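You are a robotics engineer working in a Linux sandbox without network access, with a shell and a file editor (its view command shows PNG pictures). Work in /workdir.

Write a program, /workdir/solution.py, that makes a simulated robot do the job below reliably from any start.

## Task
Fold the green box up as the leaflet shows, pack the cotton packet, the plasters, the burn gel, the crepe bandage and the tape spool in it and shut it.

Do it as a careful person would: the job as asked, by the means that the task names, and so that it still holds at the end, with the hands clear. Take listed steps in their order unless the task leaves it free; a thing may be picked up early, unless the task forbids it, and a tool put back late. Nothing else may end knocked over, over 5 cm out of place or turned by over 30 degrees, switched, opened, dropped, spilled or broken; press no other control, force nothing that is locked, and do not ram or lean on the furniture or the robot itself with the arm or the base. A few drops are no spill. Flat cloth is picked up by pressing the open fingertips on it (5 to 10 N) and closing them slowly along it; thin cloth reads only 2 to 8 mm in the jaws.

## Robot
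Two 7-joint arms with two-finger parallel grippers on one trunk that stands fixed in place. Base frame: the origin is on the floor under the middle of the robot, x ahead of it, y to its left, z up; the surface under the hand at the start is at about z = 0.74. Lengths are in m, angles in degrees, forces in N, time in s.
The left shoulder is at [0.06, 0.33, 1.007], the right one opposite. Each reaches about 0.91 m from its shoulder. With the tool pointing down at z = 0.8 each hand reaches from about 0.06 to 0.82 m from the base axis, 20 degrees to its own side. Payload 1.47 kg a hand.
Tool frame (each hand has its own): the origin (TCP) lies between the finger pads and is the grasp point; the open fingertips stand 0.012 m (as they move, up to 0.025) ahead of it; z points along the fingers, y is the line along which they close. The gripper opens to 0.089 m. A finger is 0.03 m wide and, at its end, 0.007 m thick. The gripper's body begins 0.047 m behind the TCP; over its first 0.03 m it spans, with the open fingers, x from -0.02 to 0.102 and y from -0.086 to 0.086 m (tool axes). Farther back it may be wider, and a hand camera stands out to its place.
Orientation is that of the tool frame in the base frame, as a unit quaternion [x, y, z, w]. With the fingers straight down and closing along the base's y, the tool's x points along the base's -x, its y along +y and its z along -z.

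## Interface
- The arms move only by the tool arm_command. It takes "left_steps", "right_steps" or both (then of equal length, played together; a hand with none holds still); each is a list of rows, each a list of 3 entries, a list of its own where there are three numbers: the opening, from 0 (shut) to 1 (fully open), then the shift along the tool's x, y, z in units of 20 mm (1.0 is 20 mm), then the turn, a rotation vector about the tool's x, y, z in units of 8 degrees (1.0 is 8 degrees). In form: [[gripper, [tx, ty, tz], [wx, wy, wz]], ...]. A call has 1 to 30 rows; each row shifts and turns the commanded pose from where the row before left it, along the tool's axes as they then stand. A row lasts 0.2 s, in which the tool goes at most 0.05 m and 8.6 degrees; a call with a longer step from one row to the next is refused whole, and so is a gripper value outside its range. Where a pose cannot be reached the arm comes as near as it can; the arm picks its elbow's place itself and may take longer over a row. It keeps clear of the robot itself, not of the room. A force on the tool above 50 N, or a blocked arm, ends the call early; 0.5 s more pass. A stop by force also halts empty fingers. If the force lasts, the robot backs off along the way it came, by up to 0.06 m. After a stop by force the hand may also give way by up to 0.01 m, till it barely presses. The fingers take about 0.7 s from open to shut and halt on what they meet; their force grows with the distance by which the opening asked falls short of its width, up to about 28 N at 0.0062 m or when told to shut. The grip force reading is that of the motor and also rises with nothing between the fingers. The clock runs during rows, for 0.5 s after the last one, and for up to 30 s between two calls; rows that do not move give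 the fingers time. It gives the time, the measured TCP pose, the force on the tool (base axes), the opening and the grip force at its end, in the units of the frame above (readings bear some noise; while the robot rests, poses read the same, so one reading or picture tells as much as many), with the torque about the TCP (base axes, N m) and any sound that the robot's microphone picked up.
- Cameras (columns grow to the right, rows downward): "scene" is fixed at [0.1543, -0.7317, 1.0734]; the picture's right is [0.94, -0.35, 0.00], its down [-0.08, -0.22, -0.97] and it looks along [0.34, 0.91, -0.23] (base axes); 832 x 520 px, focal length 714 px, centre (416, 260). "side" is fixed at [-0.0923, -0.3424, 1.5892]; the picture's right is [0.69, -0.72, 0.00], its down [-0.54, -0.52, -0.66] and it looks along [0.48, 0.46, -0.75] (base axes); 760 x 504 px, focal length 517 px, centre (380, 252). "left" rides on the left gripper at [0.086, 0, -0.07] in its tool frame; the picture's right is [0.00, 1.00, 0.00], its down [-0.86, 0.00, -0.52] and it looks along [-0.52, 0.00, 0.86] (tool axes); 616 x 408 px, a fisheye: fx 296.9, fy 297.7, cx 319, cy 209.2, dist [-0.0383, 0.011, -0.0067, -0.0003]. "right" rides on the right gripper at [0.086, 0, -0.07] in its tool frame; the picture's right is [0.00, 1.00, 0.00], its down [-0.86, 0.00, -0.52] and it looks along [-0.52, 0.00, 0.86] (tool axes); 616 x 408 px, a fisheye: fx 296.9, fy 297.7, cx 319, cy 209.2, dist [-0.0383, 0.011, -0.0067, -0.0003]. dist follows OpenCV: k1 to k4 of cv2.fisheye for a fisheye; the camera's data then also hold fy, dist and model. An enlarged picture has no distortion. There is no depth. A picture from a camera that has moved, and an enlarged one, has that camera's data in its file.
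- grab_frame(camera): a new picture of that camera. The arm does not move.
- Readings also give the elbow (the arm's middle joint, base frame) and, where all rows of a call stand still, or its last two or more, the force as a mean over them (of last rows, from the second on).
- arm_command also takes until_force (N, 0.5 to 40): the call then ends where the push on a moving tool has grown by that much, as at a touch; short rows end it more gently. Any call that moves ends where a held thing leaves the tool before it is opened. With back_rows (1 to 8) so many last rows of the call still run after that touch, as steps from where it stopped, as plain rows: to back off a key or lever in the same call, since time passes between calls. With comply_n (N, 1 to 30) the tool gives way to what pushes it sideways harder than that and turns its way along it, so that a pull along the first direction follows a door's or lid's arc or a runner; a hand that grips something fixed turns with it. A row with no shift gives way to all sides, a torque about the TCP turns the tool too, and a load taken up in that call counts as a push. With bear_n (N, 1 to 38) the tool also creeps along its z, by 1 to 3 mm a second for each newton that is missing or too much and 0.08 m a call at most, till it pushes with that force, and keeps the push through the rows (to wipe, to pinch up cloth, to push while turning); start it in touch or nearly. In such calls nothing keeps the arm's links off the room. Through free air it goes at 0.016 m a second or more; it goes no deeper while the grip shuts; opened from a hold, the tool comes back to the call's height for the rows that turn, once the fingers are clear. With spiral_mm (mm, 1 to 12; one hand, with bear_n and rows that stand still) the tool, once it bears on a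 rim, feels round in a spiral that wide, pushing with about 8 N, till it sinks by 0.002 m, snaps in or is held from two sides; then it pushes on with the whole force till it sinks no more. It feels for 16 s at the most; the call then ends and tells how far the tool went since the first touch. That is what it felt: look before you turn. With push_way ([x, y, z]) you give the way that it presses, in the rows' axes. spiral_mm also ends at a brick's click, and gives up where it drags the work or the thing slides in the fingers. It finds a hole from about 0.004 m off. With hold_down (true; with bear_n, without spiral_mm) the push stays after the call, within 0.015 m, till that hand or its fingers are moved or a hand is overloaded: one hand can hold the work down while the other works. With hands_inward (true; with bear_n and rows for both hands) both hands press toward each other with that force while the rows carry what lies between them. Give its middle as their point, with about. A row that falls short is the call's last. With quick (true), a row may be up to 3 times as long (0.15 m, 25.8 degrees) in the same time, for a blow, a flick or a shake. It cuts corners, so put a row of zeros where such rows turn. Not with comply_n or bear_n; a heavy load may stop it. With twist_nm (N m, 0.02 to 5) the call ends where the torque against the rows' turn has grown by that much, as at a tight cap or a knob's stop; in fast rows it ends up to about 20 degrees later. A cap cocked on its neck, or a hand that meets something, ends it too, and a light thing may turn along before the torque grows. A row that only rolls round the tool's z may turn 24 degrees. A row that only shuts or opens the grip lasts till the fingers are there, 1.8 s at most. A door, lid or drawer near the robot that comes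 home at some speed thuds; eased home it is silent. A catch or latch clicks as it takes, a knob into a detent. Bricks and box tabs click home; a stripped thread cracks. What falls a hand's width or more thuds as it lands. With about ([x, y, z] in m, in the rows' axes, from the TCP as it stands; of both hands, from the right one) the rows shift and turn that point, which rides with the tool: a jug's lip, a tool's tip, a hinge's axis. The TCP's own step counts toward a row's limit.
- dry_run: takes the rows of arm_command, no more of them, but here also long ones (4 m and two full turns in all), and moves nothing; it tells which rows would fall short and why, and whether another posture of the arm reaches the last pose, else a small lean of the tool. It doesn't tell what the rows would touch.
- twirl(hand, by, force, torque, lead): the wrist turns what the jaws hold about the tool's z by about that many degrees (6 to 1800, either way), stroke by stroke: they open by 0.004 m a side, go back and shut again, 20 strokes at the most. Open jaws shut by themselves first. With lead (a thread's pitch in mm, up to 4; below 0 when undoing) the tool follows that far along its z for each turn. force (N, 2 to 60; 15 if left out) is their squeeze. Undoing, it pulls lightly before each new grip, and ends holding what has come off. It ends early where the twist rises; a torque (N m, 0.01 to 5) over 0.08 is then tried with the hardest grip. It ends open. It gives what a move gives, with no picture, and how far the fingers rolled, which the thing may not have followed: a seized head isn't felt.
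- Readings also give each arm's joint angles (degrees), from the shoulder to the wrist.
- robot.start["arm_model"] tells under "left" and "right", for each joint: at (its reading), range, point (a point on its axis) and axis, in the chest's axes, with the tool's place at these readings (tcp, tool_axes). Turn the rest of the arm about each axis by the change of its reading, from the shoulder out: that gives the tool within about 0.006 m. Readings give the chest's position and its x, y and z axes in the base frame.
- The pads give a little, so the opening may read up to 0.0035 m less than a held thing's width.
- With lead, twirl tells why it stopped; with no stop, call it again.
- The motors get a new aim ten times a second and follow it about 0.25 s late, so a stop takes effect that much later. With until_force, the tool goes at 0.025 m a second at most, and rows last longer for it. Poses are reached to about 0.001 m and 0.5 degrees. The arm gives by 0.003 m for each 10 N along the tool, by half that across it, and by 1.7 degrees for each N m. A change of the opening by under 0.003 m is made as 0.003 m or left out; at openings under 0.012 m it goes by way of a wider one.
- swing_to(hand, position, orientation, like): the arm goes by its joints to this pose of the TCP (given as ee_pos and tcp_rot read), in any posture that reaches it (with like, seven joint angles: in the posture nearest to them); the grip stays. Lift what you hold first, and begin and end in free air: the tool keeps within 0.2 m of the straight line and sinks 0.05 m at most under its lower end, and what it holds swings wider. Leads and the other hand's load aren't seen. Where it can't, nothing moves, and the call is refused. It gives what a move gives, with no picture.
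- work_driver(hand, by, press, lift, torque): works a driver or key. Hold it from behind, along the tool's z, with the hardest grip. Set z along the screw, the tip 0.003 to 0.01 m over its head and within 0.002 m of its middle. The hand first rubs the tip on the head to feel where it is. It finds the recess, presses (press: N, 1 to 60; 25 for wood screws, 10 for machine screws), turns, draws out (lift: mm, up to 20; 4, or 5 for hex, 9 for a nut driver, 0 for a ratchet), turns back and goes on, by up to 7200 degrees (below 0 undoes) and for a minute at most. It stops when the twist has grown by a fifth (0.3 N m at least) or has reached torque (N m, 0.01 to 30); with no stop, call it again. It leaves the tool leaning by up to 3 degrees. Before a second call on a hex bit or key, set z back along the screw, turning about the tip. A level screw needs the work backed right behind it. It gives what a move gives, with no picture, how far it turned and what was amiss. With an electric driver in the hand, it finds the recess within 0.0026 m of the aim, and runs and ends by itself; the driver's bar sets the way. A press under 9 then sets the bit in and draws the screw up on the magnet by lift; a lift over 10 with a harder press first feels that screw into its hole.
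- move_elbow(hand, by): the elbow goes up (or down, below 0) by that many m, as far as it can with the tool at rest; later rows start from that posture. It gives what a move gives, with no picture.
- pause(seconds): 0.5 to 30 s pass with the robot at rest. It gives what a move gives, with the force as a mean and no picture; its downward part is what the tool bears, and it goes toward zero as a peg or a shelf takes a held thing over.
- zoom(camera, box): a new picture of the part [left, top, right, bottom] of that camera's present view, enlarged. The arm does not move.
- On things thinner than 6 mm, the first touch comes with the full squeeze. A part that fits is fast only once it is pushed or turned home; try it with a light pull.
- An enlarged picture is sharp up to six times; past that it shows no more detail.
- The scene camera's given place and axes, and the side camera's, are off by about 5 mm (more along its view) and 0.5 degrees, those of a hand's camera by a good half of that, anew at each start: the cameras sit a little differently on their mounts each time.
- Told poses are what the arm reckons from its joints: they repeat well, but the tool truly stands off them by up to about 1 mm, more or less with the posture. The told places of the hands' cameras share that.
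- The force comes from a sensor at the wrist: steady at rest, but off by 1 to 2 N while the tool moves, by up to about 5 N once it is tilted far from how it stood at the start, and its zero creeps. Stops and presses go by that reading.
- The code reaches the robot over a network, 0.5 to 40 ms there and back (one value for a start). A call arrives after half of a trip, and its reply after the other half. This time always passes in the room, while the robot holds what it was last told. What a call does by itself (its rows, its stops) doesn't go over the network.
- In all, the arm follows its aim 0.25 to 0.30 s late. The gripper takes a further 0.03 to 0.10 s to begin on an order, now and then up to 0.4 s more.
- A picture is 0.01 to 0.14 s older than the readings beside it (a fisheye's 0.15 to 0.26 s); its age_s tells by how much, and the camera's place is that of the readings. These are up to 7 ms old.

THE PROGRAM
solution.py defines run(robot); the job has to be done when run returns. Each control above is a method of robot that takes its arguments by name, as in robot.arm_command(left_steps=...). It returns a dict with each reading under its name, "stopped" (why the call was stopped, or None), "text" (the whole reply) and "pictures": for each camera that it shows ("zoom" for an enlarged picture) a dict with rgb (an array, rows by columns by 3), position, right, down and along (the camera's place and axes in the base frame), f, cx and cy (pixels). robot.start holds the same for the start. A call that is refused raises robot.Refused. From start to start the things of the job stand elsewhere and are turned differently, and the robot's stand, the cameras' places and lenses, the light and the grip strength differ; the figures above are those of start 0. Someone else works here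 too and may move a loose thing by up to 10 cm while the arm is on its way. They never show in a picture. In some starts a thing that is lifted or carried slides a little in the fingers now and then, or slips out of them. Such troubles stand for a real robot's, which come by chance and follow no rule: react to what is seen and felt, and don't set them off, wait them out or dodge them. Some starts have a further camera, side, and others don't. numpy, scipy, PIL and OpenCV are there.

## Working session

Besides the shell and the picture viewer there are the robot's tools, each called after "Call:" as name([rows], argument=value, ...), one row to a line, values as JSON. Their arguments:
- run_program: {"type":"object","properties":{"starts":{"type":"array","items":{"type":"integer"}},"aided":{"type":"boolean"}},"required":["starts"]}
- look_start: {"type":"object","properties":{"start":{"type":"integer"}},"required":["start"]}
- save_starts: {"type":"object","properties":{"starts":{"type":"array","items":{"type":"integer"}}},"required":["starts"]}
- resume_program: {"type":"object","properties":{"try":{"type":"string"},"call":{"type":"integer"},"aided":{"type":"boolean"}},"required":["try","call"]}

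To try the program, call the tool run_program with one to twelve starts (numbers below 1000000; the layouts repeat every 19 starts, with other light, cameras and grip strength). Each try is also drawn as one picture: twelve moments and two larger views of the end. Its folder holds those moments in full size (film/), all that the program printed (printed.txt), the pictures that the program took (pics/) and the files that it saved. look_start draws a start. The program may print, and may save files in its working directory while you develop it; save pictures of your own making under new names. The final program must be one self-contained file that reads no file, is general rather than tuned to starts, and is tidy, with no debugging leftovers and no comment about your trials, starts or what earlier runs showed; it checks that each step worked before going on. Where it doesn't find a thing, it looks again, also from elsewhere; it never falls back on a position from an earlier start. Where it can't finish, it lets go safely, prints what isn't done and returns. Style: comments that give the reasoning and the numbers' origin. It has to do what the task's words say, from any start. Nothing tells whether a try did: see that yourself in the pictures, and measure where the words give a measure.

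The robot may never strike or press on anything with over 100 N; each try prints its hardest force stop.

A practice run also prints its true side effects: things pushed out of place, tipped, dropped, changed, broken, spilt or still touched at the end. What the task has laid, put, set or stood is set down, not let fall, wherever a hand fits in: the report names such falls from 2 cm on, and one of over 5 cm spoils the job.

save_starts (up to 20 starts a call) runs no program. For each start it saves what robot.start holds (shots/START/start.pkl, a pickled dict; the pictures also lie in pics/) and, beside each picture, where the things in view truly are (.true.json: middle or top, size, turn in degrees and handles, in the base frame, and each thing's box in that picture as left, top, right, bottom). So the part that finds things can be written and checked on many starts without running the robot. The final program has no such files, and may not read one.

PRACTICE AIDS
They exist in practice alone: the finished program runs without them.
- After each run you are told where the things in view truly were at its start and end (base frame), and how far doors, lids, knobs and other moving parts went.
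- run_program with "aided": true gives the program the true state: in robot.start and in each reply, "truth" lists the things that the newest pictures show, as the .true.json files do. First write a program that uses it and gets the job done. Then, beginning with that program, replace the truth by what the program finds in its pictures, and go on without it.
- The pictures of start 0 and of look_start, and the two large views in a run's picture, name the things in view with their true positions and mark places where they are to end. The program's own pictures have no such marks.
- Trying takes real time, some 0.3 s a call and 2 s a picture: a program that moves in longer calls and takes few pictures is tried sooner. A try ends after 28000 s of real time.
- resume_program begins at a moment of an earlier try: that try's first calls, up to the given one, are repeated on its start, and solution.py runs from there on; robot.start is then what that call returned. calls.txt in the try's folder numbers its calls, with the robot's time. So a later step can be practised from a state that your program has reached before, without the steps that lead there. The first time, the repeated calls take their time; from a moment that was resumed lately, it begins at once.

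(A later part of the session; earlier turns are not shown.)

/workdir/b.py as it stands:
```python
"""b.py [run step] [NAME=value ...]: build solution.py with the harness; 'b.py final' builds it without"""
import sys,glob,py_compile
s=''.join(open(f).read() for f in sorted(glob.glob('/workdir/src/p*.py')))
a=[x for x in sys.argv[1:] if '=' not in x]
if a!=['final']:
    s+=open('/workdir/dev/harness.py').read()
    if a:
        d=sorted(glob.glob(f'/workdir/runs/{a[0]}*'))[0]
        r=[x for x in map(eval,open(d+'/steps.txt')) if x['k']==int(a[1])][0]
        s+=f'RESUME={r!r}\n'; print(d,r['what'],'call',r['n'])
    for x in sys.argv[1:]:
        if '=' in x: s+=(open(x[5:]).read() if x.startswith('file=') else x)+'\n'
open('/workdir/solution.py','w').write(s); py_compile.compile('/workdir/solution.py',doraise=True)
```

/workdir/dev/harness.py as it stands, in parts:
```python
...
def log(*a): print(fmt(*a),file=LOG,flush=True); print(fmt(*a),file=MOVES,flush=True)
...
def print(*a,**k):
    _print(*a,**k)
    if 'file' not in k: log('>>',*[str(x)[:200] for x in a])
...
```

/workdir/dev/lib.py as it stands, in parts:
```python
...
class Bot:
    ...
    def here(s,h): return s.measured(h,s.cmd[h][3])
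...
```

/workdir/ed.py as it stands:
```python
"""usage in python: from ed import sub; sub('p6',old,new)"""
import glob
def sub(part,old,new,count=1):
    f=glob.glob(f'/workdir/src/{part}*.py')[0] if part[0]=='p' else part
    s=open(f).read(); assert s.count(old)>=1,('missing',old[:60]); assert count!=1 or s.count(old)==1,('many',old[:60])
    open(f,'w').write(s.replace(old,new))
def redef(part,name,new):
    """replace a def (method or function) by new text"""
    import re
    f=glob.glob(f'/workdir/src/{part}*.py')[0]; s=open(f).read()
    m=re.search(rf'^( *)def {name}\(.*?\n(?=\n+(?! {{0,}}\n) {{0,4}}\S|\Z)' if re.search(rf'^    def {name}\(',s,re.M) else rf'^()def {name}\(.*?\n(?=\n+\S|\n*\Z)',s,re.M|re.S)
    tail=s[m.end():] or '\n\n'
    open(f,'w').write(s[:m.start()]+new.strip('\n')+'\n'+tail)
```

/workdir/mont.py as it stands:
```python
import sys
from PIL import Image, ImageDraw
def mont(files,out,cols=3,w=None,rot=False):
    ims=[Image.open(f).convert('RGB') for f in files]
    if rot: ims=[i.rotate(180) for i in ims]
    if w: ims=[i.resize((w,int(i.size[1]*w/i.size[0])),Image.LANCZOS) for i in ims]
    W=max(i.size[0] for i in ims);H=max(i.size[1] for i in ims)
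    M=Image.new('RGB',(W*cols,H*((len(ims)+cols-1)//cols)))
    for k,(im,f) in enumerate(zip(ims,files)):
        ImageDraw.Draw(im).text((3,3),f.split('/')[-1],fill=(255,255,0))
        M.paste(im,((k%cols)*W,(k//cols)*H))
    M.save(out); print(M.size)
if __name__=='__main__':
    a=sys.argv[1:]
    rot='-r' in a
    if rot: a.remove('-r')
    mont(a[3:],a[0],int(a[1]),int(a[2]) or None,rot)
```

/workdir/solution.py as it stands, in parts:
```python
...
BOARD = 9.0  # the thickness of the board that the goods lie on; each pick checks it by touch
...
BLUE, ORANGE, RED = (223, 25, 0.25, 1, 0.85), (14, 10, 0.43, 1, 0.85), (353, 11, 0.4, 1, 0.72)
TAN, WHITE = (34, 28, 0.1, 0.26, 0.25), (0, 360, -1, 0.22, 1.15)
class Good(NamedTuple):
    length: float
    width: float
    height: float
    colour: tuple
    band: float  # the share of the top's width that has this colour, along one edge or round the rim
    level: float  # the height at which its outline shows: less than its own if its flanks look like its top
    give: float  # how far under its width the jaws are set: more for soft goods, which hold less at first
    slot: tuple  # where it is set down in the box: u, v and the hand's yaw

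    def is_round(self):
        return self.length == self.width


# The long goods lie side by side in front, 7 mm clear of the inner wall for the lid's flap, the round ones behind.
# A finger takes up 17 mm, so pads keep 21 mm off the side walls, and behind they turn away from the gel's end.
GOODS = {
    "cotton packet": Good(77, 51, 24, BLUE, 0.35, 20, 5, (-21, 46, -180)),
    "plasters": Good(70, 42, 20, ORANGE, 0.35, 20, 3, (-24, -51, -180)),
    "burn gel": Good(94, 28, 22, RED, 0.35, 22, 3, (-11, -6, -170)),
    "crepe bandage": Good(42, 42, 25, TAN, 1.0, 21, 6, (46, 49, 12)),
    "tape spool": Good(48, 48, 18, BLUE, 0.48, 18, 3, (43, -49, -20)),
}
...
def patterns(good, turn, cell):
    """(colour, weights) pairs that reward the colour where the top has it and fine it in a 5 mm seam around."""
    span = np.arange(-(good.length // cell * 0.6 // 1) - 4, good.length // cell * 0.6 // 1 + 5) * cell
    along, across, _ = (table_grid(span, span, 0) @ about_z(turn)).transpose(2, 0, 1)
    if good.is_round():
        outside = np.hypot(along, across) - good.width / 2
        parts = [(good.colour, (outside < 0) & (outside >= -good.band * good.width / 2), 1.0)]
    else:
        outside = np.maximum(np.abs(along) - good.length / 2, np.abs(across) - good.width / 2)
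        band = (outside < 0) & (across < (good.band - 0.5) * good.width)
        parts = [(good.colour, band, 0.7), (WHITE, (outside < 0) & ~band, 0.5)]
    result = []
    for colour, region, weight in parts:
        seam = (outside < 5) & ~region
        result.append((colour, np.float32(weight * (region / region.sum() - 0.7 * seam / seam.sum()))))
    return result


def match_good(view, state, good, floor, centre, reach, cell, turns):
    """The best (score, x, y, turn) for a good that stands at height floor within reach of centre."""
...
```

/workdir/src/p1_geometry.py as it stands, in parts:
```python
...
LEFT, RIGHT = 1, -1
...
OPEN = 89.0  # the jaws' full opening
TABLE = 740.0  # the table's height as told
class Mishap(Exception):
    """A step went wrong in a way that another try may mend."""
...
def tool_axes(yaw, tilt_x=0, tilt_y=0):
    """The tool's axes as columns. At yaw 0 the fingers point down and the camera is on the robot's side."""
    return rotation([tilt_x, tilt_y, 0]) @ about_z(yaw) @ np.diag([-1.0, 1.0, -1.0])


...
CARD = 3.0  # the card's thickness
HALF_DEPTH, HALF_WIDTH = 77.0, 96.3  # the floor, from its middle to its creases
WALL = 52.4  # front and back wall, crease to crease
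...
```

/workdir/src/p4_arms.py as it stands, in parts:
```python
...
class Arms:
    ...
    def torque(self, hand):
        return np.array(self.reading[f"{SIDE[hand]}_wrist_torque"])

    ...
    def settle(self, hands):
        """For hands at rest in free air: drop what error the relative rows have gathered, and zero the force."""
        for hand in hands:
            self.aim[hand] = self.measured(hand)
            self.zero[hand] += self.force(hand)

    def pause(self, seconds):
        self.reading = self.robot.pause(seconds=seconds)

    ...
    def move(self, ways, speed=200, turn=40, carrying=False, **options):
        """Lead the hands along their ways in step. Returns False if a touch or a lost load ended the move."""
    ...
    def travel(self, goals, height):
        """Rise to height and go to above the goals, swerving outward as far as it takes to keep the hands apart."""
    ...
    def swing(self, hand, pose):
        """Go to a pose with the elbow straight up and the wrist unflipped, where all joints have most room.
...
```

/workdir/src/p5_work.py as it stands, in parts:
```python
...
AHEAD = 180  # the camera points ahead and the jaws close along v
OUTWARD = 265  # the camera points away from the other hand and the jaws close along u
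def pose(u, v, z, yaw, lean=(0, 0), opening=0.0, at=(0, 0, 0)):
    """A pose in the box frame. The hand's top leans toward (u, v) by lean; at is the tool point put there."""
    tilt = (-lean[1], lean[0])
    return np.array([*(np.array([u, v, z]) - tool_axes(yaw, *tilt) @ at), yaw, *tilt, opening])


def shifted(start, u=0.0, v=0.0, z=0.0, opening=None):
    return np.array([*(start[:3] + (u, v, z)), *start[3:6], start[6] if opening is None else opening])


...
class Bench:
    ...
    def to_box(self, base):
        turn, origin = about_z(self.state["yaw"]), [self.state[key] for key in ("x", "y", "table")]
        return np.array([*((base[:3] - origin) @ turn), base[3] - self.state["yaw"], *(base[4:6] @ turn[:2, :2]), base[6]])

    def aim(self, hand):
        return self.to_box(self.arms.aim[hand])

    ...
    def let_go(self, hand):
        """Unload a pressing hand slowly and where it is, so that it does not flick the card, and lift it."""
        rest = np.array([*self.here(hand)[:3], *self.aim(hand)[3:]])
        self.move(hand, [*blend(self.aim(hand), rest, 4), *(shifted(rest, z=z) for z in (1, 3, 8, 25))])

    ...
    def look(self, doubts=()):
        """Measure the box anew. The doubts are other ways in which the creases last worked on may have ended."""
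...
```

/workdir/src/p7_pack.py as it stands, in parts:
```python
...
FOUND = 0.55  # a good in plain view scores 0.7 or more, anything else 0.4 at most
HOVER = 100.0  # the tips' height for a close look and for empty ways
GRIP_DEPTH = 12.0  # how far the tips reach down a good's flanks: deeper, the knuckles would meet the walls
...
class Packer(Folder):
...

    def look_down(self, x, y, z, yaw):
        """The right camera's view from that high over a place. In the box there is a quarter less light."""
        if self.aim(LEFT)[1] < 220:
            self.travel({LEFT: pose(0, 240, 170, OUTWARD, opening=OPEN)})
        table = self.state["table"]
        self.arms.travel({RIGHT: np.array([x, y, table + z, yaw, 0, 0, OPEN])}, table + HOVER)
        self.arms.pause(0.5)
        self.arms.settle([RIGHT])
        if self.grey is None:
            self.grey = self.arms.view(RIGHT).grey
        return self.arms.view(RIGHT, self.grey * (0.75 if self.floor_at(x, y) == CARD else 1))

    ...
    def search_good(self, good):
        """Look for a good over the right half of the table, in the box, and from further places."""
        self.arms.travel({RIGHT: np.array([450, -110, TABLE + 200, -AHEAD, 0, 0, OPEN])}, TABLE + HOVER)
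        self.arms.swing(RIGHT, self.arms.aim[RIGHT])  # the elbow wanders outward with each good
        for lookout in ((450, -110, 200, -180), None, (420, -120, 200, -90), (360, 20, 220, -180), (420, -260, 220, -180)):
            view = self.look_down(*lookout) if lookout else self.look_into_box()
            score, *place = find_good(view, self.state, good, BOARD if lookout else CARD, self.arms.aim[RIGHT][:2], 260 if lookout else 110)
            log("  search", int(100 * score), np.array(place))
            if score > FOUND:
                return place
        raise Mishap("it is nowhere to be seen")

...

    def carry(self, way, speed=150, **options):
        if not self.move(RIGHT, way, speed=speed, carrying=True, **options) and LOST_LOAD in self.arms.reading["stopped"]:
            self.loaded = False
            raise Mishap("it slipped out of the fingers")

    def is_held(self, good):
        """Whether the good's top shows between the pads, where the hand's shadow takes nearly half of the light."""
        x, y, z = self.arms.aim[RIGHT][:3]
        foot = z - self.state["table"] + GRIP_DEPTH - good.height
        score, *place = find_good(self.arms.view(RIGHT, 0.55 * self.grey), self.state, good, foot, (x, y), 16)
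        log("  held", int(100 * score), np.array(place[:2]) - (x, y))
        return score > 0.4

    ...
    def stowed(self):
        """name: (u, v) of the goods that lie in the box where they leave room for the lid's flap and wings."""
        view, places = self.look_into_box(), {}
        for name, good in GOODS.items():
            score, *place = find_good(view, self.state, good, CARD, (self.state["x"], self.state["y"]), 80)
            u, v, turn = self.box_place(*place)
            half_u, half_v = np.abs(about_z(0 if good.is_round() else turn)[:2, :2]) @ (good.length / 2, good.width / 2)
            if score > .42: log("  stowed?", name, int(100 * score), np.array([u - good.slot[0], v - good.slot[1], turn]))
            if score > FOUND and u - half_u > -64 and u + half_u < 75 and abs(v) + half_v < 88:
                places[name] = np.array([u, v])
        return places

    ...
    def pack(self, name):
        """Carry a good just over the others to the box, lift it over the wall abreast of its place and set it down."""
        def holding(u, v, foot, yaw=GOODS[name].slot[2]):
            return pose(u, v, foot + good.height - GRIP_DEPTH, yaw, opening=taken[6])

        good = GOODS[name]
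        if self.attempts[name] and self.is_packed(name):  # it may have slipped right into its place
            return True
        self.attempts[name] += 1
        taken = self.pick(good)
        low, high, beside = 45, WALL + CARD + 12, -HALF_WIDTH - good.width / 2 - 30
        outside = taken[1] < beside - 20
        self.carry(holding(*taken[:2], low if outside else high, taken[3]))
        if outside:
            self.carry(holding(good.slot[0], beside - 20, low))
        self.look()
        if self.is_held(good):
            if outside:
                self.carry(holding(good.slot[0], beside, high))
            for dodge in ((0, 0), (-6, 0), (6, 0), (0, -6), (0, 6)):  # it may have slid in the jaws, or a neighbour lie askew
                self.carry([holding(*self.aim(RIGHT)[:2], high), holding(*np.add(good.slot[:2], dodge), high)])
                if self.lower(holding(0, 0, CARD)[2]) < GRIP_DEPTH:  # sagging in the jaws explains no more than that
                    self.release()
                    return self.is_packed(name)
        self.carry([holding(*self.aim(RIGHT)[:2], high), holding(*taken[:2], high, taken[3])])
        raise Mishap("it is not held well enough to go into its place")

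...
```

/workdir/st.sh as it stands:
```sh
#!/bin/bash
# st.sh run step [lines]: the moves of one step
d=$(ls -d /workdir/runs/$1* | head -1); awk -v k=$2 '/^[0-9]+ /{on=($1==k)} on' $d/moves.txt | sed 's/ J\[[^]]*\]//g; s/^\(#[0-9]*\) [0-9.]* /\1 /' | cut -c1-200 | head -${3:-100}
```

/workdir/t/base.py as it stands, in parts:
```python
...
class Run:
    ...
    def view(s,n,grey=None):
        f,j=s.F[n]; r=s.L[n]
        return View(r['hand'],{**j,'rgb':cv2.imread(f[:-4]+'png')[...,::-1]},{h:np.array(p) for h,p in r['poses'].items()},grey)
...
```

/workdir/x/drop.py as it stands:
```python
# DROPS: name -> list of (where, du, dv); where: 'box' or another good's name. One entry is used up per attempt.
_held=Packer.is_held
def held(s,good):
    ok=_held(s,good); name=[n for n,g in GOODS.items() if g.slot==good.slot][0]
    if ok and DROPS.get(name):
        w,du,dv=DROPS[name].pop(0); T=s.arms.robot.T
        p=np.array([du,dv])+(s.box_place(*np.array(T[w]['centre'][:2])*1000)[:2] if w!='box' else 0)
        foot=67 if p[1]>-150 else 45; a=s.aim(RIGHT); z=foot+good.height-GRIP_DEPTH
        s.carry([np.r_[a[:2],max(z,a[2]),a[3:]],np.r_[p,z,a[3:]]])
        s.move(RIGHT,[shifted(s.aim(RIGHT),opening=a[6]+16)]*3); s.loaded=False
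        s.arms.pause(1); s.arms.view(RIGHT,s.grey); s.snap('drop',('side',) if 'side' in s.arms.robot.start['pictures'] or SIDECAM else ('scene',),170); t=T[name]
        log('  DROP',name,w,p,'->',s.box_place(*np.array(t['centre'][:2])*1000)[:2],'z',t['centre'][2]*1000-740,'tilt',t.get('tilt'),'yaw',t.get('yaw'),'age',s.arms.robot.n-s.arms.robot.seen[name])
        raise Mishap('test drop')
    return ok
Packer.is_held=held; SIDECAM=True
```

Call:
resume_program(try="runs/093_start17", call=353, aided=true)

```text
start 17: the program ran to its end; ended at 738 s after 156 calls; force stops 0; side effects: none; picture: runs/100_start17/film.png
truly, at the start (base frame, m): green box middle [0.406, 0.213, 0.741], turned -92.0 degrees; cotton packet middle [0.473, -0.077, 0.761], turned -86.0 degrees; green box inside top [0.408, 0.213, 0.743], turned -92.0 degrees; plasters middle [0.385, -0.161, 0.759], turned -100.0 degrees; burn gel middle [0.28, -0.105, 0.76], turned -90.0 degrees; crepe bandage middle [0.466, -0.173, 0.761], turned -94.0 degrees; tape spool middle [0.377, -0.062, 0.758], turned -94.0 degrees; goods board middle [0.378, -0.112, 0.744], turned -94.0 degrees; green box front wall middle [0.303, 0.217, 0.741], turned to -0.0 degrees (shut 90.0, open 0.0); green box back wall middle [0.509, 0.21, 0.741], turned to -0.0 degrees (shut 90.0, open 0.0); green box left side middle [0.41, 0.336, 0.741], turned to 0.0 degrees (shut 90.0, open 0.0); green box wall top middle [0.273, 0.218, 0.741], turned to -0.0 degrees (shut 90.0, open 0.0); green box right side middle [0.402, 0.09, 0.741], turned to 0.0 degrees (shut 90.0, open 0.0); green box left front ear middle [0.308, 0.34, 0.741], turned to -0.0 degrees (shut 90.0, open 0.0); green box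 left back ear middle [0.513, 0.333, 0.741], turned to 0.0 degrees (shut 90.0, open 0.0); green box inner wall middle [0.244, 0.219, 0.741], turned to -0.0 degrees (shut 90.0, open 0.0)
truly, at the end (base frame, m): green box middle [0.391, 0.154, 0.741], turned -90.0 degrees; cotton packet middle [0.369, 0.208, 0.755], turned -1.0 degrees; green box inside top [0.393, 0.154, 0.743], turned -90.0 degrees; plasters middle [0.364, 0.092, 0.753], turned -1.0 degrees; burn gel middle [0.379, 0.147, 0.754], turned 9.0 degrees; crepe bandage middle [0.435, 0.203, 0.755], turned 8.0 degrees; tape spool middle [0.431, 0.106, 0.752], turned -25.0 degrees; green box wall top middle [0.317, 0.154, 0.794], turned to 93.5 degrees (shut 90.0, open 0.0); green box inner wall middle [0.321, 0.154, 0.768], turned to 85.7 degrees (shut 90.0, open 0.0); green box front wall middle [0.314, 0.154, 0.768], turned to 89.5 degrees (shut 90.0, open 0.0); green box left side middle [0.392, 0.25, 0.768], turned to 91.4 degrees (shut 90.0, open 0.0); green box right side middle [0.39, 0.058, 0.768], turned to 90.7 degrees (shut 90.0, open 0.0); green box left back ear middle [0.465, 0.22, 0.767], turned to 88.4 degrees (shut 90.0, open 0.0); green box right back ear middle [0.464, 0.087, 0.768], turned to 89.4 degrees (shut 90.0, open 0.0); green box back wall middle [0.489, 0.153, 0.758], turned to 38.1 degrees (shut 90.0, open 0.0); green box lid middle [0.566, 0.153, 0.818], turned to -0.5 degrees (shut 90.0, open 0.0)
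truly, parts that move: green box front wall turns from 90 (shut) to 0 (open) degrees: -0 at the start, -0 to 90.6 on the way, 89.5 at the end; green box back wall turns from 90 (shut) to 0 (open) degrees: -0 at the start, -0.1 to 41.3 on the way, 38.1 at the end; green box left side turns from 90 (shut) to 0 (open) degrees: 0 at the start, 0 to 157.7 on the way, 91.4 at the end; green box wall top turns from 90 (shut) to 0 (open) degrees: -0 at the start, -0 to 97.7 on the way, 93.5 at the end; green box right side turns from 90 (shut) to 0 (open) degrees: 0 at the start, 0 to 157.8 on the way, 90.7 at the end; green box left front ear turns from 90 (shut) to 0 (open) degrees: -0 at the start, -68.2 to 164.4 on the way, 89.6 at the end; green box left back ear turns from 90 (shut) to 0 (open) degrees: 0 at the start, -68.2 to 165.1 on the way, 88.4 at the end; green box inner wall turns from 90 (shut) to 0 (open) degrees: -0 at the start, -0.8 to 110.4 on the way, 85.7 at the end
```

```bash
cd /workdir; ls runs | tail -3; cat runs/100_start17/log.txt; ./st.sh 100_start17 19 30
```

```text
099_start3
099_start30
100_start17
19 packing the cotton packet #353 t510
  search 92 [473.3,-77.6,-86.3]
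  hover 93 [473.6,-77.6,-86.8]
  top 9.3 [473.6,-77.6]
  look 372 [391,154,-0] q0.99 err [0.1,0,-0.5] FW=88(90) WT=91(94) IW=87(86) BW=39(38) FLAP=58 LS=92 LFE=89 LBE=89 LW=90 RS=92(91) RFE=89(90) RBE=89(89) RW=90(93)
  held 66 [0.5,-0.3]
  stowed? cotton packet 92 [0.8,0.5,-1]
20 packing the plasters #381 t549
  search 99 [384.7,-160.9,-100.8]
  hover 103 [384.7,-160.9,-100]
  top 9.5 [384.9,-161.5]
  look 399 [390,154,-0] q0.98 err [-0.7,0,-0.4]
  held 66 [0,-1]
  stowed? cotton packet 92 [1.3,0.7,-0.9]
  stowed? plasters 102 [0.1,-0.6,-0.5]
21 making room for the burn gel #408 t589
  look 414 [390,154,-0] q0.99 err [-0.7,-0.8,-0]
  stowed? cotton packet 91 [1.4,9.1,-1.9]
  stowed? plasters 99 [-0.5,-10.8,-0.6]
22 packing the burn gel #421 t606
  search 94 [280.6,-104.7,-90]
  hover 101 [281.4,-105.1,-90]
  top 9.6 [281.4,-105.1]
  look 439 [390,155,-0] q1.00 err [-0.4,0.3,-0.4]
  held 74 [0,-1.2]
  stowed? cotton packet 85 [1.3,8.5,-1.6]
  stowed? plasters 89 [1.3,-11.7,-0.2]
  stowed? burn gel 93 [1.4,-0.5,10.4]
23 packing the crepe bandage #448 t647
  search 83 [467.3,-172.7,-190]
  hover 92 [466.9,-173.7,-190]
  top 9.2 [466.9,-173.7]
  look 466 [393,156,0] q0.91 err [2.1,1.5,0.1] BW=44(38)
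  held 71 [-0.3,0.9]
  stowed? cotton packet 90 [-1.6,7.1,-1.7]
  stowed? plasters 98 [-2.4,-12.9,-0.5]
  stowed? burn gel 98 [-2,-2,9.9]
  stowed? crepe bandage 93 [-2.9,-1,-190.1]
24 packing the tape spool #475 t692
  search 67 [377.3,-61.6,-190]
  hover 95 [377.8,-62.1,-190]
  top 9.5 [377.8,-62.1]
  look 493 [392,156,-0] q0.99 err [0.4,1.1,-0.3]
  held 67 [0.1,0.7]
  stowed? cotton packet 86 [-0.1,6.5,-1.7]
  stowed? plasters 93 [-0.4,-13.6,-0.3]
  stowed? burn gel 94 [0.2,-2.5,10.3]
  stowed? crepe bandage 93 [-1.7,-1.8,-189.7]
  stowed? tape spool 95 [-2.3,-0.8,-189.7]
25 checking the packed goods #502 t735
  stowed? cotton packet 91 [-0.5,6.4,-1.5]
  stowed? plasters 102 [-1.4,-13.6,-0.2]
  stowed? burn gel 100 [-0.8,-2.9,10.3]
  stowed? crepe bandage 93 [-1.7,-1.8,-189.7]
  stowed? tape spool 94 [-2.2,-0.5,-189.7]
end 509 real 222
19 packing the cotton packet #353 t510
#354 R [60.5,-263.4,199] F [0.3,0.6,-0.1] g88.9/0.0 FW=90 WT=94 IW=86 BW=38 LS=91 LFE=90 LBE=88 LW=90 RS=91 RFE=90 RBE=89 RW=93 box [391,154,0,0] 
#355 R [61.8,-263.1,200.2] F [0.5,0.2,0.2] g88.9/0.1 
#356 R [61.6,-264.1,200.3] F [-0.2,0.3,0.3] g88.9/0.0 
  search 92 [473.3,-77.6,-86.3]
#360 R [29.9,-231.2,99.8] F [-0.2,0.3,-0.5] g88.9/0.0 
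  hover 93 [473.6,-77.6,-86.8]
#363 R [85.6,-231.4,67.4] F [0.1,-0.1,0.3] g26.6/0.1 
#364 R [85.8,-231.4,33.3] F [0.3,-0.3,0.3] g26.6/0.1 row 20 (right hand): the force on the tool changed by as mu
  top 9.3 [473.6,-77.6]
#365 R [85.1,-231.2,41.5] F [0,-0.2,0.2] g64.8/0.0 
#366 R [84.9,-231.5,21] F [0.1,0.1,-0.1] g64.8/0.0 
#367 R [84.7,-231.5,21.3] F [0.4,-0.2,0.2] g47.5/3.5 
   moved cotton packet [1,0,36] 0
#368 R [85.1,-231.1,57] F [0.3,0.1,0.1] g47.5/3.1 
   moved cotton packet [-107,59,-1] 0
#369 R [-20.9,-171.4,56.7] F [0.2,-0.3,0.1] g47.5/3.4 
  look 372 [391,154,-0] q0.99 err [0.1,0,-0.5] FW=88(90) WT=91(94) IW=87(86) BW=39(38) FLAP=58 LS=92 LFE=89 LBE=89 LW=90 RS=92(91) RFE=89(90) RBE=89(89) RW=90(93)
  held 66 [0.5,-0.3]
   moved cotton packet [0,20,23] 0
#374 R [-21.6,-152.4,79] F [0.3,-0.1,0.1] g47.5/2.5 
   moved cotton packet [3,198,0] 0
#375 R [-21.3,46.3,79.4] F [0.6,-0.6,0.5] g47.5/3.0 
   moved cotton packet [-1,0,-64] 0
#376 R [-21.4,46.7,15.2] F [0.1,-0.1,0.6] g47.5/4.1 row 18 (right hand): the force on the tool changed by as mu
#377 R [-21.4,46.5,15.1] F [0.3,-0.1,0.3] g53.6/0.1 
#378 R [-20.7,45.5,100.2] F [0.3,-0.1,0.4] g53.6/0.2 
#379 R [0.2,-1.1,130.2] F [0.2,-0.2,0] g88.6/0.1 
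  stowed? cotton packet 92 [0.8,0.5,-1]
```

```bash
cd /workdir && python3 b.py 093_start17 19 STOP_AFTER=25 "SNAP=(25,)" file=x/drop.py "DROPS={'cotton packet':[('box',-21,-106)],'plasters':[('tape spool',0,-22)],'burn gel':[('box',-11,-100)],'crepe bandage':[('box',46,-103)],'tape spool':[('box',43,-90)]}"
```

```text
/workdir/runs/093_start17 packing the cotton packet call 353
```

Call:
resume_program(try="runs/093_start17", call=353, aided=true)

```text
start 17: the program ran to its end; ended at 1175 s after 448 calls; force stops 0; side effects: aid wool was dropped, not set down; picture: runs/101_start17/film.png
truly, at the start (base frame, m): green box middle [0.406, 0.213, 0.741], turned -92.0 degrees; cotton packet middle [0.473, -0.077, 0.761], turned -86.0 degrees; green box inside top [0.408, 0.213, 0.743], turned -92.0 degrees; plasters middle [0.385, -0.161, 0.759], turned -100.0 degrees; burn gel middle [0.28, -0.105, 0.76], turned -90.0 degrees; crepe bandage middle [0.466, -0.173, 0.761], turned -94.0 degrees; tape spool middle [0.377, -0.062, 0.758], turned -94.0 degrees; goods board middle [0.378, -0.112, 0.744], turned -94.0 degrees; green box front wall middle [0.303, 0.217, 0.741], turned to -0.0 degrees (shut 90.0, open 0.0); green box back wall middle [0.509, 0.21, 0.741], turned to -0.0 degrees (shut 90.0, open 0.0); green box left side middle [0.41, 0.336, 0.741], turned to 0.0 degrees (shut 90.0, open 0.0); green box wall top middle [0.273, 0.218, 0.741], turned to -0.0 degrees (shut 90.0, open 0.0); green box right side middle [0.402, 0.09, 0.741], turned to 0.0 degrees (shut 90.0, open 0.0); green box left front ear middle [0.308, 0.34, 0.741], turned to -0.0 degrees (shut 90.0, open 0.0); green box left back ear middle [0.513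, 0.333, 0.741], turned to 0.0 degrees (shut 90.0, open 0.0); green box inner wall middle [0.244, 0.219, 0.741], turned to -0.0 degrees (shut 90.0, open 0.0)
truly, at the end (base frame, m): green box middle [0.417, 0.235, 0.741], turned -108.0 degrees; cotton packet middle [0.361, 0.035, 0.752], turned -5.0 degrees; green box inside top [0.419, 0.234, 0.743], turned -108.0 degrees; plasters middle [0.385, -0.161, 0.759], turned -100.0 degrees; burn gel middle [0.28, -0.105, 0.76], turned -90.0 degrees; crepe bandage middle [0.466, -0.173, 0.761], turned -94.0 degrees; tape spool middle [0.377, -0.066, 0.758], turned -95.0 degrees; green box wall top middle [0.347, 0.257, 0.794], turned to 93.5 degrees (shut 90.0, open 0.0); green box left lid wing middle [0.605, 0.271, 0.834], turned to 90.1 degrees (shut 90.0, open 0.0); green box right lid wing middle [0.549, 0.097, 0.834], turned to 92.7 degrees (shut 90.0, open 0.0); green box left side middle [0.447, 0.326, 0.768], turned to 91.4 degrees (shut 90.0, open 0.0); green box left back ear middle [0.508, 0.275, 0.767], turned to 88.3 degrees (shut 90.0, open 0.0); green box inner wall middle [0.351, 0.256, 0.768], turned to 85.7 degrees (shut 90.0, open 0.0); green box front wall middle [0.344, 0.258, 0.768], turned to 89.5 degrees (shut 90.0, open 0.0); green box lid middle [0.585, 0.18, 0.816], turned to -1.1 degrees (shut 90.0, open 0.0); green box lid flap middle [0.639, 0.163, 0.88], turned to 56.9 degrees (shut 90.0, open 0.0)
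truly, parts that move: green box front wall turns from 90 (shut) to 0 (open) degrees: -0 at the start, -0 to 89.5 on the way, 89.5 at the end; green box back wall turns from 90 (shut) to 0 (open) degrees: -0 at the start, -0 to 38.2 on the way, 37.2 at the end; green box left side turns from 90 (shut) to 0 (open) degrees: 0 at the start, 0 to 91.4 on the way, 91.4 at the end; green box wall top turns from 90 (shut) to 0 (open) degrees: -0 at the start, -0 to 93.5 on the way, 93.5 at the end; green box right side turns from 90 (shut) to 0 (open) degrees: 0 at the start, 0 to 90.8 on the way, 90.8 at the end; green box left front ear turns from 90 (shut) to 0 (open) degrees: -0 at the start, -0 to -0 on the way, -0 at the end; green box left back ear turns from 90 (shut) to 0 (open) degrees: 0 at the start, 0 to 88.4 on the way, 88.3 at the end; green box inner wall turns from 90 (shut) to 0 (open) degrees: -0 at the start, -0 to 85.7 on the way, 85.7 at the end
Trouble with packing the cotton packet: test drop
Trouble with packing the cotton packet: the fingers find no room beside it
Trouble with packing the cotton packet: the fingers find no room beside it
Trouble with packing the cotton packet: the fingers find no room beside it
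Trouble with packing the cotton packet: the fingers find no room beside it
Trouble with packing the cotton packet: the fingers find no room beside it
Stopped: packing the cotton packet failed. Not done: packing the cotton packet; packing the plasters; making room for the burn gel; packing the burn gel; packing the crepe bandage; packing the tape spool; checking the packed goods; shutting the lid.
```

```bash
cd /workdir && d=$(ls -d runs/* | tail -1); grep -v -E "stowed\?|  look" $d/log.txt | cut -c1-150; python3 mont.py /tmp/a.png 3 480 $d/s*.jpg
```

```text
19 packing the cotton packet #353 t510
  search 91 [473.3,-77.7,-86.2]
  hover 93 [473.4,-77.7,-86.5]
  top 9.2 [473.5,-77.7]
  held 65 [-0.8,-1.1]
  DROP cotton packet box [-21,-106] -> [-23.3,-161.1] z 19.0 tilt 164 yaw -4.0 age 0
>> Trouble with packing the cotton packet: test drop
  search 62 [371.3,20.8,-2.5]
  hover 61 [369.6,23.8,-2.1]
  top 4.3 [368.9,23.9]
  torque [-4,-0.8,-0]
  search 62 [372.4,23.1,-3.6]
  hover 61 [370.1,26.1,-2.9]
  top 3.6 [369.4,26.4]
  torque [-9.1,-2.6,1]
  search 62 [374,24.5,-4.5]
  hover 61 [370.3,27.5,-2.8]
  top 3.5 [369.7,27.7]
  torque [-5.2,-4.8,2]
  search 62 [373.8,26.4,-4.5]
  hover 60 [370.7,29.5,-2.6]
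  top 3.5 [370.1,29.8]
  torque [-5.2,-3.8,1]
>> Trouble with packing the cotton packet: the fingers find no room beside it
  search 62 [373.7,27.5,-4.4]
  hover 60 [371,30.8,-3.6]
  top 3.1 [369.8,30.9]
  torque [-8.1,-1.5,-0]
  search 62 [373.5,29.4,-4.3]
  hover 60 [370.8,32.9,-3.6]
  top 2.8 [369.9,32.9]
  torque [-5.3,-3.7,2]
  search 62 [374,30.8,-4.2]
  hover 60 [371.3,34,-3.5]
  top 2.9 [370.2,34.1]
  torque [-7.8,3.5,2]
  search 62 [374.4,32.7,-4]
  hover 61 [371.1,36.4,-3.4]
  top 3.0 [370.3,36.5]
  torque [-8.3,-4.5,2]
>> Trouble with packing the cotton packet: the fingers find no room beside it
  search 62 [374.9,34,-4.8]
  hover 60 [371.6,37.1,-3.7]
  top 2.7 [370.4,37.2]
  torque [-1.2,-2.9,-0]
  search 62 [374.9,36.6,-5]
  hover 60 [371.8,39.7,-3.6]
  top 2.2 [370.6,40]
  torque [-7.3,-3.6,1.9]
  search 62 [376.5,37.6,-5.2]
  hover 59 [372.3,42.7,-4]
  top 0.0 [370.3,42.7]
  torque [-4.9,1.4,-1]
  search 62 [375.5,56.8,-5.1]
  hover 60 [371.1,60.5,-3]
  top 0.2 [369.3,60.6]
  torque [-7.2,-4.6,-1]
>> Trouble with packing the cotton packet: the fingers find no room beside it
  search 62 [376.4,75.6,-5.7]
  hover 93 [366.5,19.9,176]
  hover 62 [371.6,79.4,-5.6]
  hover 94 [366.6,19.9,-184.2]
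  hover 62 [371,79.6,-5.4]
  top -0.1 [370.4,80.7]
  torque [-7.3,-3.3,0]
  search 61 [377.1,93.9,-6.1]
  hover 97 [367.4,37.4,175.9]
  hover 67 [367.5,35.7,175.5]
  top 0.4 [367,35.7]
  torque [7.1,1.5,1]
  search 64 [373.7,70.8,-4.1]
  hover 87 [368.7,77.8,-4.4]
  top -0.1 [368,77.8]
  torque [-3,0.2,0]
  search 61 [373.8,89.9,-6]
  hover 96 [363.5,32.9,175.6]
  hover 62 [369,94.4,-5.7]
  hover 96 [363.6,33.1,175.8]
  hover 64 [363.9,32.2,175]
  top 0.1 [363.4,32.2]
  torque [4.4,4.6,-0]
>> Trouble with packing the cotton packet: the fingers find no room beside it
  search 62 [371.5,68.7,-5.5]
  hover 86 [366.8,75.9,-4.8]
  top -0.1 [365.8,75.9]
  torque [-8.1,-0.3,-0]
  search 62 [373.2,89.9,-5.6]
  hover 97 [362.9,33,175.9]
  hover 62 [368.1,94.2,-5.7]
  hover 97 [363.1,33.2,175.8]
  hover 62 [368.3,94.2,-5.8]
  top 0.3 [367.7,95.3]
  torque [-4.8,2.5,1]
  search 61 [375.5,107.9,-5.6]
  hover 98 [364.9,51.5,175.5]
  hover 64 [365.1,50.3,175.3]
  top -0.1 [364.5,50.4]
  torque [9.2,2.2,-0]
  search 62 [372.9,84.5,-5.4]
  hover 101 [362,27.5,175.2]
  hover 65 [362.5,26.6,175]
  top -0.7 [361.7,26.7]
  torque [4.1,0.6,-0]
>> Trouble with packing the cotton packet: the fingers find no room beside it
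>> Stopped: packing the cotton packet failed. Not done: packing the cotton packet; packing the plasters; making room for the burn gel; packing the bur
end 801 real 604
(1440, 318)
```

View /tmp/a.png

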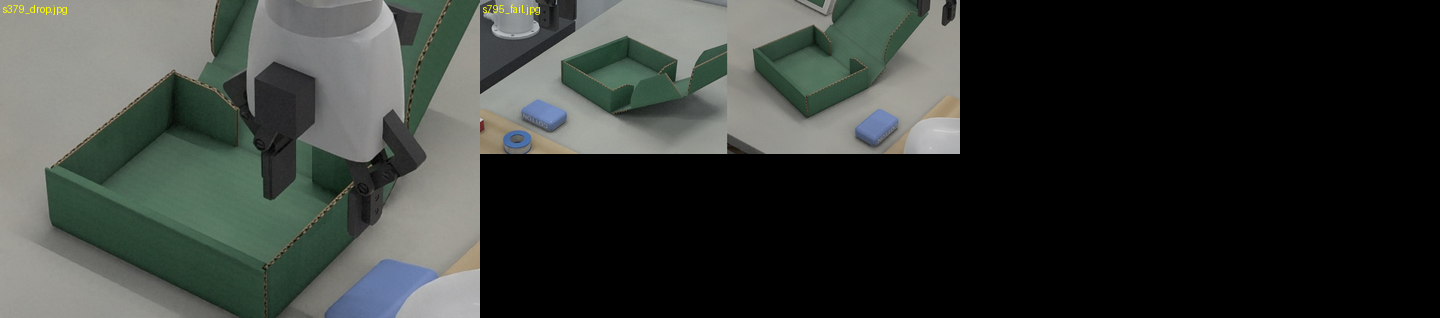

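```bash
cd /workdir && cat > /tmp/e.py <<'EOF'
from ed import *
sub('p3','''    give: float  # how far under its width the jaws are set: more for soft goods, which hold less at first
    slot: tuple  # where it is set down in the box: u, v and the hand's yaw
''','''    slot: tuple  # where it is set down in the box: u, v and the hand's yaw
    tumbled: tuple = ()  # (width, height) upside down or on a side, as it may lie after a fall
''')
sub('p3','''        return self.length == self.width
''','''        return self.length == self.width

    def ways_to_lie(self):
        """Upright first; tumbled, it shows little but its colour."""
        return [self, *(self._replace(width=width, height=height, level=height + self.level - self.height, band=1.0)
                        for width, height in self.tumbled)]
''')
sub('p3','''Good(77, 51, 24, BLUE, 0.35, 20, 5, (-21, 46, -180))''','''Good(77, 51, 24, BLUE, 0.35, 20, (-21, 46, -180), ((51, 24),))''')
sub('p3','''0.35, 20, 3, (-24, -51, -180))''','''0.35, 20, (-24, -51, -180), ((42, 20), (20, 42)))''')
sub('p3','''0.35, 22, 3, (-11, -6, -170))''','''0.35, 22, (-11, -6, -170), ((28, 22), (22, 28)))''')
sub('p3','''1.0, 21, 6, (46, 49, 12))''','''1.0, 21, (46, 49, 12), ((25, 42),))''')
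sub('p3','''0.48, 18, 3, (43, -49, -20))''','''0.48, 18, (43, -49, -20))''')
sub('p3','''        parts = [(good.colour, band, 0.7), (WHITE, (outside < 0) & ~band, 0.5)]''','''        parts = [(good.colour, band, 0.7), (WHITE, (outside < 0) & ~band, 0.5)] if good.band < 1 else [(good.colour, band, 0.9)]''')
redef('p3','find_good','''
def find_good(view, state, guises, floor, centre, reach):
    """The best (score, x, y, turn, guise): for each guise a coarse match over all turns, then a fine one round it."""
    results = []
    for good in guises:
        _, x, y, turn = match_good(view, state, good, floor, centre, reach, 2.0, np.arange(-180, 180, 8.0))
        results.append((*match_good(view, state, good, floor, (x, y), 8, 0.8, turn + np.arange(-10, 11, 2.0)), good))
    return max(results, key=lambda result: result[0])
''')
EOF
python3 - < /tmp/e.py; cat > t/g4.py <<'EOF'
exec(open('/workdir/t/base.py').read())
from collections import defaultdict
S=defaultdict(list); N=list(GOODS)
for nm in sorted(os.path.basename(d) for d in glob.glob('/workdir/runs/099*')):
    R=Run(nm); ns=[n for n,r in R.L.items() if r['k']==1]; g=R.view(ns[0]).grey
    for n,name,kind in [(ns[1],x,'far') for x in N]+list(zip(ns[2:7],N,['A']*5)):
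        r=R.L[n]; v=R.view(n,g); c=np.array(r['truth'][name]['centre'])*1000; G=GOODS[name]
        S[name[:6],kind].append([100*find_good(v,r['state'],[w],9,c[:2]+3,40)[0] for w in G.ways_to_lie()])
        if kind=='far': S[name[:6],'false'].append([100*max(find_good(v,r['state'],[w],9,c[:2]+d,110)[0] for d in ((175,0),(-175,0),(0,175),(0,-175))) for w in G.ways_to_lie()])
for k in sorted(S): a=np.array(S[k]); print(*k,len(a),a.min(0).round(),a.max(0).round(),(a[:,:1]-a).min(0).round())
R=Run('101'); ns=[n for n,r in R.L.items() if r['hand']==-1]; g=R.view(ns[0]).grey
for n in ns[:14]:
    r=R.L[n]; c=np.array(r['truth']['cotton packet']['centre'])*1000; v=R.view(n,g)
    print(n,np.array(r['poses'][-1][:4]),c,[np.array(find_good(v,r['state'],[w],0,c[:2]+3,60)[:4])*(100,1,1,1) for w in GOODS['cotton packet'].ways_to_lie()])
EOF
python3 t/g4.py
```

```text
burn g A 6 [95. 32. 37.] [98. 37. 43.] [ 0. 58. 53.]
burn g false 6 [28.  7.  8.] [37.  8. 10.] [ 0. 22. 20.]
burn g far 6 [75. 22. 27.] [94. 26. 32.] [ 0. 52. 47.]
cotton A 6 [89. 35.] [92. 38.] [ 0. 51.]
cotton false 6 [22. 22.] [42. 33.] [ 0. -1.]
cotton far 6 [89. 36.] [102.  41.] [ 0. 50.]
crepe  A 6 [84. 59.] [90. 62.] [ 0. 21.]
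crepe  false 6 [ 9. 16.] [38. 39.] [ 0. -7.]
crepe  far 6 [74. 61.] [89. 64.] [ 0. 13.]
plaste A 6 [100.  26.  41.] [104.  29.  44.] [ 0. 73. 58.]
plaste false 6 [30.  2.  7.] [41.  7. 12.] [ 0. 25. 21.]
plaste far 6 [81. 26. 46.] [110.  31.  54.] [ 0. 55. 36.]
tape s A 6 [93.] [96.] [0.]
tape s false 6 [32.] [36.] [0.]
tape s far 6 [76.] [95.] [0.]
358 [ 449.6 -109.9  939.3 -180.1] [473. -77. 761.] [array([ 94.2, 470.8, -76.7, -86.1]), array([ 39.1, 462.8, -77.5, -89.1])]
359 [ 449.6 -109.9  939.3 -180.1] [473. -77. 761.] [array([ 94.5, 470.7, -76.6, -86. ]), array([ 39.2, 462.8, -77.5, -89. ])]
362 [ 419.3  -78.7  839.8 -179.7] [473. -77. 761.] [array([ 94.7, 471. , -77.9, -86.2]), array([ 39.1, 464.3, -78.6, -89.7])]
372 [ 367.3  -18.7  797.2 -179.9] [366. -19. 797.] [array([ 58. , 363.8, -27.6,  -7.1]), array([ 39.9, 366. , -55. , -53.8])]
373 [ 367.3  -18.7  797.2 -179.9] [366. -19. 797.] [array([ 59.1, 363. , -27.5,  -6.9]), array([ 40.7, 365.8, -55. , -53. ])]
377 [ 368.7   47.9  818.9 -180. ] [366.  -7. 759.] [array([ 60.4, 366. ,  20.2,   1.2]), array([  74.3,  365.9,  -11. , -181.8])]
389 [ 390.   154.7  870.1 -180.3] [366.  -7. 759.] [array([ 62.8, 367.1,  21.7,  -2.3]), array([ 62.2, 362.2, -17. , 171.6])]
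394 [ 450.8 -109.7  940.1 -179.9] [366.  -7. 759.] [array([ 62.6, 365.9,  25.3,  -3.4]), array([ 74.8, 362.2,  -4.6, 173.9])]
397 [ 315.8   20.9  840.7 -180.2] [366.  -7. 759.] [array([ 63.3, 368.1,  23.9,  -2.8]), array([ 78.6, 365.9,  -8.2,  -3.8])]
410 [ 450.  -109.3  940.5 -179.7] [366.  -6. 759.] [array([ 63.1, 367.1,  27.9,  -4.2]), array([ 76.9, 363.1,  -3.4, 174.5])]
413 [ 317.5   22.6  839.5 -180. ] [366.  -6. 759.] [array([ 63.3, 368.8,  26.5,  -4. ]), array([ 76.8, 365.9,  -6.2,  -4.3])]
426 [ 450.6 -109.7  940.1 -180.2] [366.  -4. 758.] [array([ 62.7, 368.6,  29.2,  -4.8]), array([ 76.2, 364.3,  -2.2,  -5.4])]
429 [ 318.6   24.9  840.  -180. ] [366.  -4. 758.] [array([ 63.2, 368.9,  27.7,  -3.8]), array([ 76.6, 366.1,  -4.9,  -4.5])]
442 [ 449.4 -109.8  939.9 -179.9] [366.  -2. 758.] [array([ 63.2, 368.3,  31.2,  -4.8]), array([ 77.3, 364.1,  -0.1,  -5.6])]
```

```bash
cd /workdir && cat > /tmp/e.py <<'EOF'
from ed import *
sub('p3','else [(good.colour, band, 0.9)]','else [(good.colour, band, 1.0)]')
f='/workdir/src/p7_pack.py'; s=open(f).read()
a=s.index('    def look_down('); b=s.index('    def carry(')
s=s[:a]+'''    def look_down(self, x, y, z, yaw, short=0):
        """The right camera's view of a place, from that high and that far short of it. The box has a quarter less light."""
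        if self.aim(LEFT)[1] < 220:
            self.travel({LEFT: pose(0, 240, 170, OUTWARD, opening=OPEN)})
        table = self.state["table"]
        self.arms.travel({RIGHT: np.array([x - short, y, table + z, yaw, 0, 0, OPEN])}, table + HOVER)
        self.arms.pause(0.5)
        self.arms.settle([RIGHT])
        if self.grey is None:
            self.grey = self.arms.view(RIGHT).grey
        return self.arms.view(RIGHT, self.grey * (0.75 if self.floor_at(x, y) == CARD else 1))

    def look_into_box(self):
        view = self.look_down(self.state["x"], self.state["y"], 130, self.state["yaw"] - AHEAD)
        self.look()
        return view

    def box_place(self, x, y, turn=0):
        return self.to_box(np.array([x, y, 0, turn, 0, 0, 0]))[[0, 1, 3]]

    def floor_at(self, x, y):
        return CARD if (np.abs(self.box_place(x, y)[:2]) < (HALF_DEPTH, HALF_WIDTH)).all() else BOARD

    def search_good(self, good):
        """Look for a good over the right half of the table, in the box, and from further places."""
        self.arms.travel({RIGHT: np.array([450, -110, TABLE + 200, -AHEAD, 0, 0, OPEN])}, TABLE + HOVER)
        self.arms.swing(RIGHT, self.arms.aim[RIGHT])  # the elbow wanders outward with each good
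        for lookout in ((450, -110, 200, -180), None, (420, -120, 200, -90), (360, 20, 220, -180), (420, -260, 220, -180)):
            view = self.look_down(*lookout) if lookout else self.look_into_box()
            score, x, y, *rest = find_good(view, self.state, good.ways_to_lie(), BOARD if lookout else CARD,
                                        self.arms.aim[RIGHT][:2], 260 if lookout else 110)
            log("  search", int(100 * score), np.array([x, y]), rest[1][1:3], rest[1].band)
            if score > FOUND:
                return x, y
        raise Mishap("it is nowhere to be seen")

    def touch_top(self, name):
        """Find a good and feel for its top, since it may lie on anything. Returns it as it lies, and the hand's pose there."""
        x, y = self.search_good(GOODS[name])
        for _ in range(4):
            seen, floor = (x, y), self.floor_at(x, y)
            view = self.look_down(x, y, HOVER, -AHEAD, 55)  # the camera is nearly over it then, and the hand's shadow off it
            score, x, y, turn, good = find_good(view, self.state, GOODS[name].ways_to_lie(), floor, seen, 130)
            log("  hover", int(100 * score), np.array([x, y, turn]), good[1:3], good.band)
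            if score > FOUND and np.hypot(x - seen[0], y - seen[1]) < 20:
                break
            if score < FOUND:
                raise Mishap("it is no longer where it was")

        u, v, turn = self.box_place(x, y, turn)
        yaw = (turn + 285) % 180 - 285  # of the two yaws that fit, the one that keeps the camera away from the lid
        if good.is_round():
            yaw = (good.slot[2] if floor == CARD else -90) - 45 * (self.attempts[name] // 3)
        high, low, deep = (pose(u, v, z, yaw, opening=max(good.width - 24, 0)) for z in (HOVER, WALL + 15, good.height - 5))
        self.move(RIGHT, [high, low], speed=120)
        if self.move(RIGHT, deep, speed=10, until_force=2):
            raise Mishap("it is no longer where it was")
        top = self.here(RIGHT)[2]
        _, x, y, *_ = find_good(view, self.state, [good], top - good.height, (x, y), 20)
        log("  top", top - good.height, np.array([x, y]))
        return good, pose(*self.box_place(x, y)[:2], top, yaw, opening=low[6])

    def draw_clear(self, top):
        """Draw a good by its top away from what one finger has come down on. The wrist's torque tells which one."""
        light = self.arms.torque(RIGHT)
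        self.move(RIGHT, shifted(self.here(RIGHT), z=-2))
        twist = (self.arms.torque(RIGHT) - light) @ tool_axes(*self.arms.aim[RIGHT][3:6])[:, 0]
        log("  torque", twist * 100)
        away, above = np.sign(twist) * tool_axes(top[3])[:2, 1], shifted(top, z=8)
        self.move(RIGHT, [shifted(above, opening=self.aim(RIGHT)[6]), above, above, above], speed=60)
        self.move(RIGHT, [shifted(top, z=-2), shifted(top, *24 * away, -2)], speed=20)
        self.let_go(RIGHT)

    def pick(self, name):
        """Take a good across its width. Returns it as it lay, and the pose in which it was taken."""
        good, top = self.touch_top(name)
        wide = shifted(top, z=8, opening=good.width + 15)
        self.move(RIGHT, [shifted(top, z=8), wide, wide, wide], speed=60)
        self.move(RIGHT, shifted(wide, z=-8 - GRIP_DEPTH), speed=12, until_force=3)
        if self.here(RIGHT)[2] > top[2] - GRIP_DEPTH / 2:
            self.draw_clear(top)
            raise Mishap("the fingers find no room beside it")
        for opening in good.width + np.arange(6, -13, -3):  # by feel, in the jaws' smallest steps: the goods crush easily
            self.move(RIGHT, shifted(self.aim(RIGHT), opening=opening))
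            if self.arms.reading["right_grasp_force"] > 2.5:  # empty jaws at rest read under 1 N
                self.loaded = True
                return good, self.aim(RIGHT)
        raise Mishap("the jaws have closed on nothing")

'''+s[b:]
open(f,'w').write(s)
sub('p7','''        score, *place = find_good(self.arms.view(RIGHT, 0.55 * self.grey), self.state, good, foot, (x, y), 16)''','''        score, *place = find_good(self.arms.view(RIGHT, 0.55 * self.grey), self.state, [good], foot, (x, y), 16)''')
sub('p7','''        for name, good in GOODS.items():
            score, *place = find_good(view, self.state, good, CARD, (self.state["x"], self.state["y"]), 80)''','''        for name in GOODS:
            score, *place, good = find_good(view, self.state, GOODS[name].ways_to_lie(), CARD, (self.state["x"], self.state["y"]), 80)''')
sub('p7','''        good = GOODS[name]
        if self.attempts[name] and''','''        if self.attempts[name] and''')
sub('p7','taken = self.pick(good)','good, taken = self.pick(name)')
sub('p7','''        self.look_into_box()
        self.look()
        self.move(RIGHT, between)''','''        self.look_into_box()
        self.move(RIGHT, between)''')
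sub('p6','tries=6','tries=8')
EOF
python3 - < /tmp/e.py; python3 b.py 093_start17 19 STOP_AFTER=25 "SNAP=(25,)" file=x/drop.py "DROPS={'cotton packet':[('box',-21,-106)],'plasters':[('tape spool',0,-22)],'burn gel':[('box',-11,-100)],'crepe bandage':[('box',46,-103)],'tape spool':[('box',43,-90)]}"
cat > dl.sh <<'EOF'
#!/bin/bash
d=$(ls -d /workdir/runs/${1}* | tail -1); echo $d; grep -v -E "stowed\?|  look" $d/log.txt | cut -c1-130 | sed 's/>> Trouble with packing the [a-z ]*:/>>/' | awk '/^  (search|hover|top|held|torque)/{printf "%s", $0; p=1; next} {if(p)print ""; p=0; print}'; grep -E "stowed" $d/log.txt | tail -5; python3 /workdir/mont.py /tmp/a.png 3 480 $d/s*.jpg
EOF
chmod +x dl.sh
```

```text
/workdir/runs/093_start17 packing the cotton packet call 353
```

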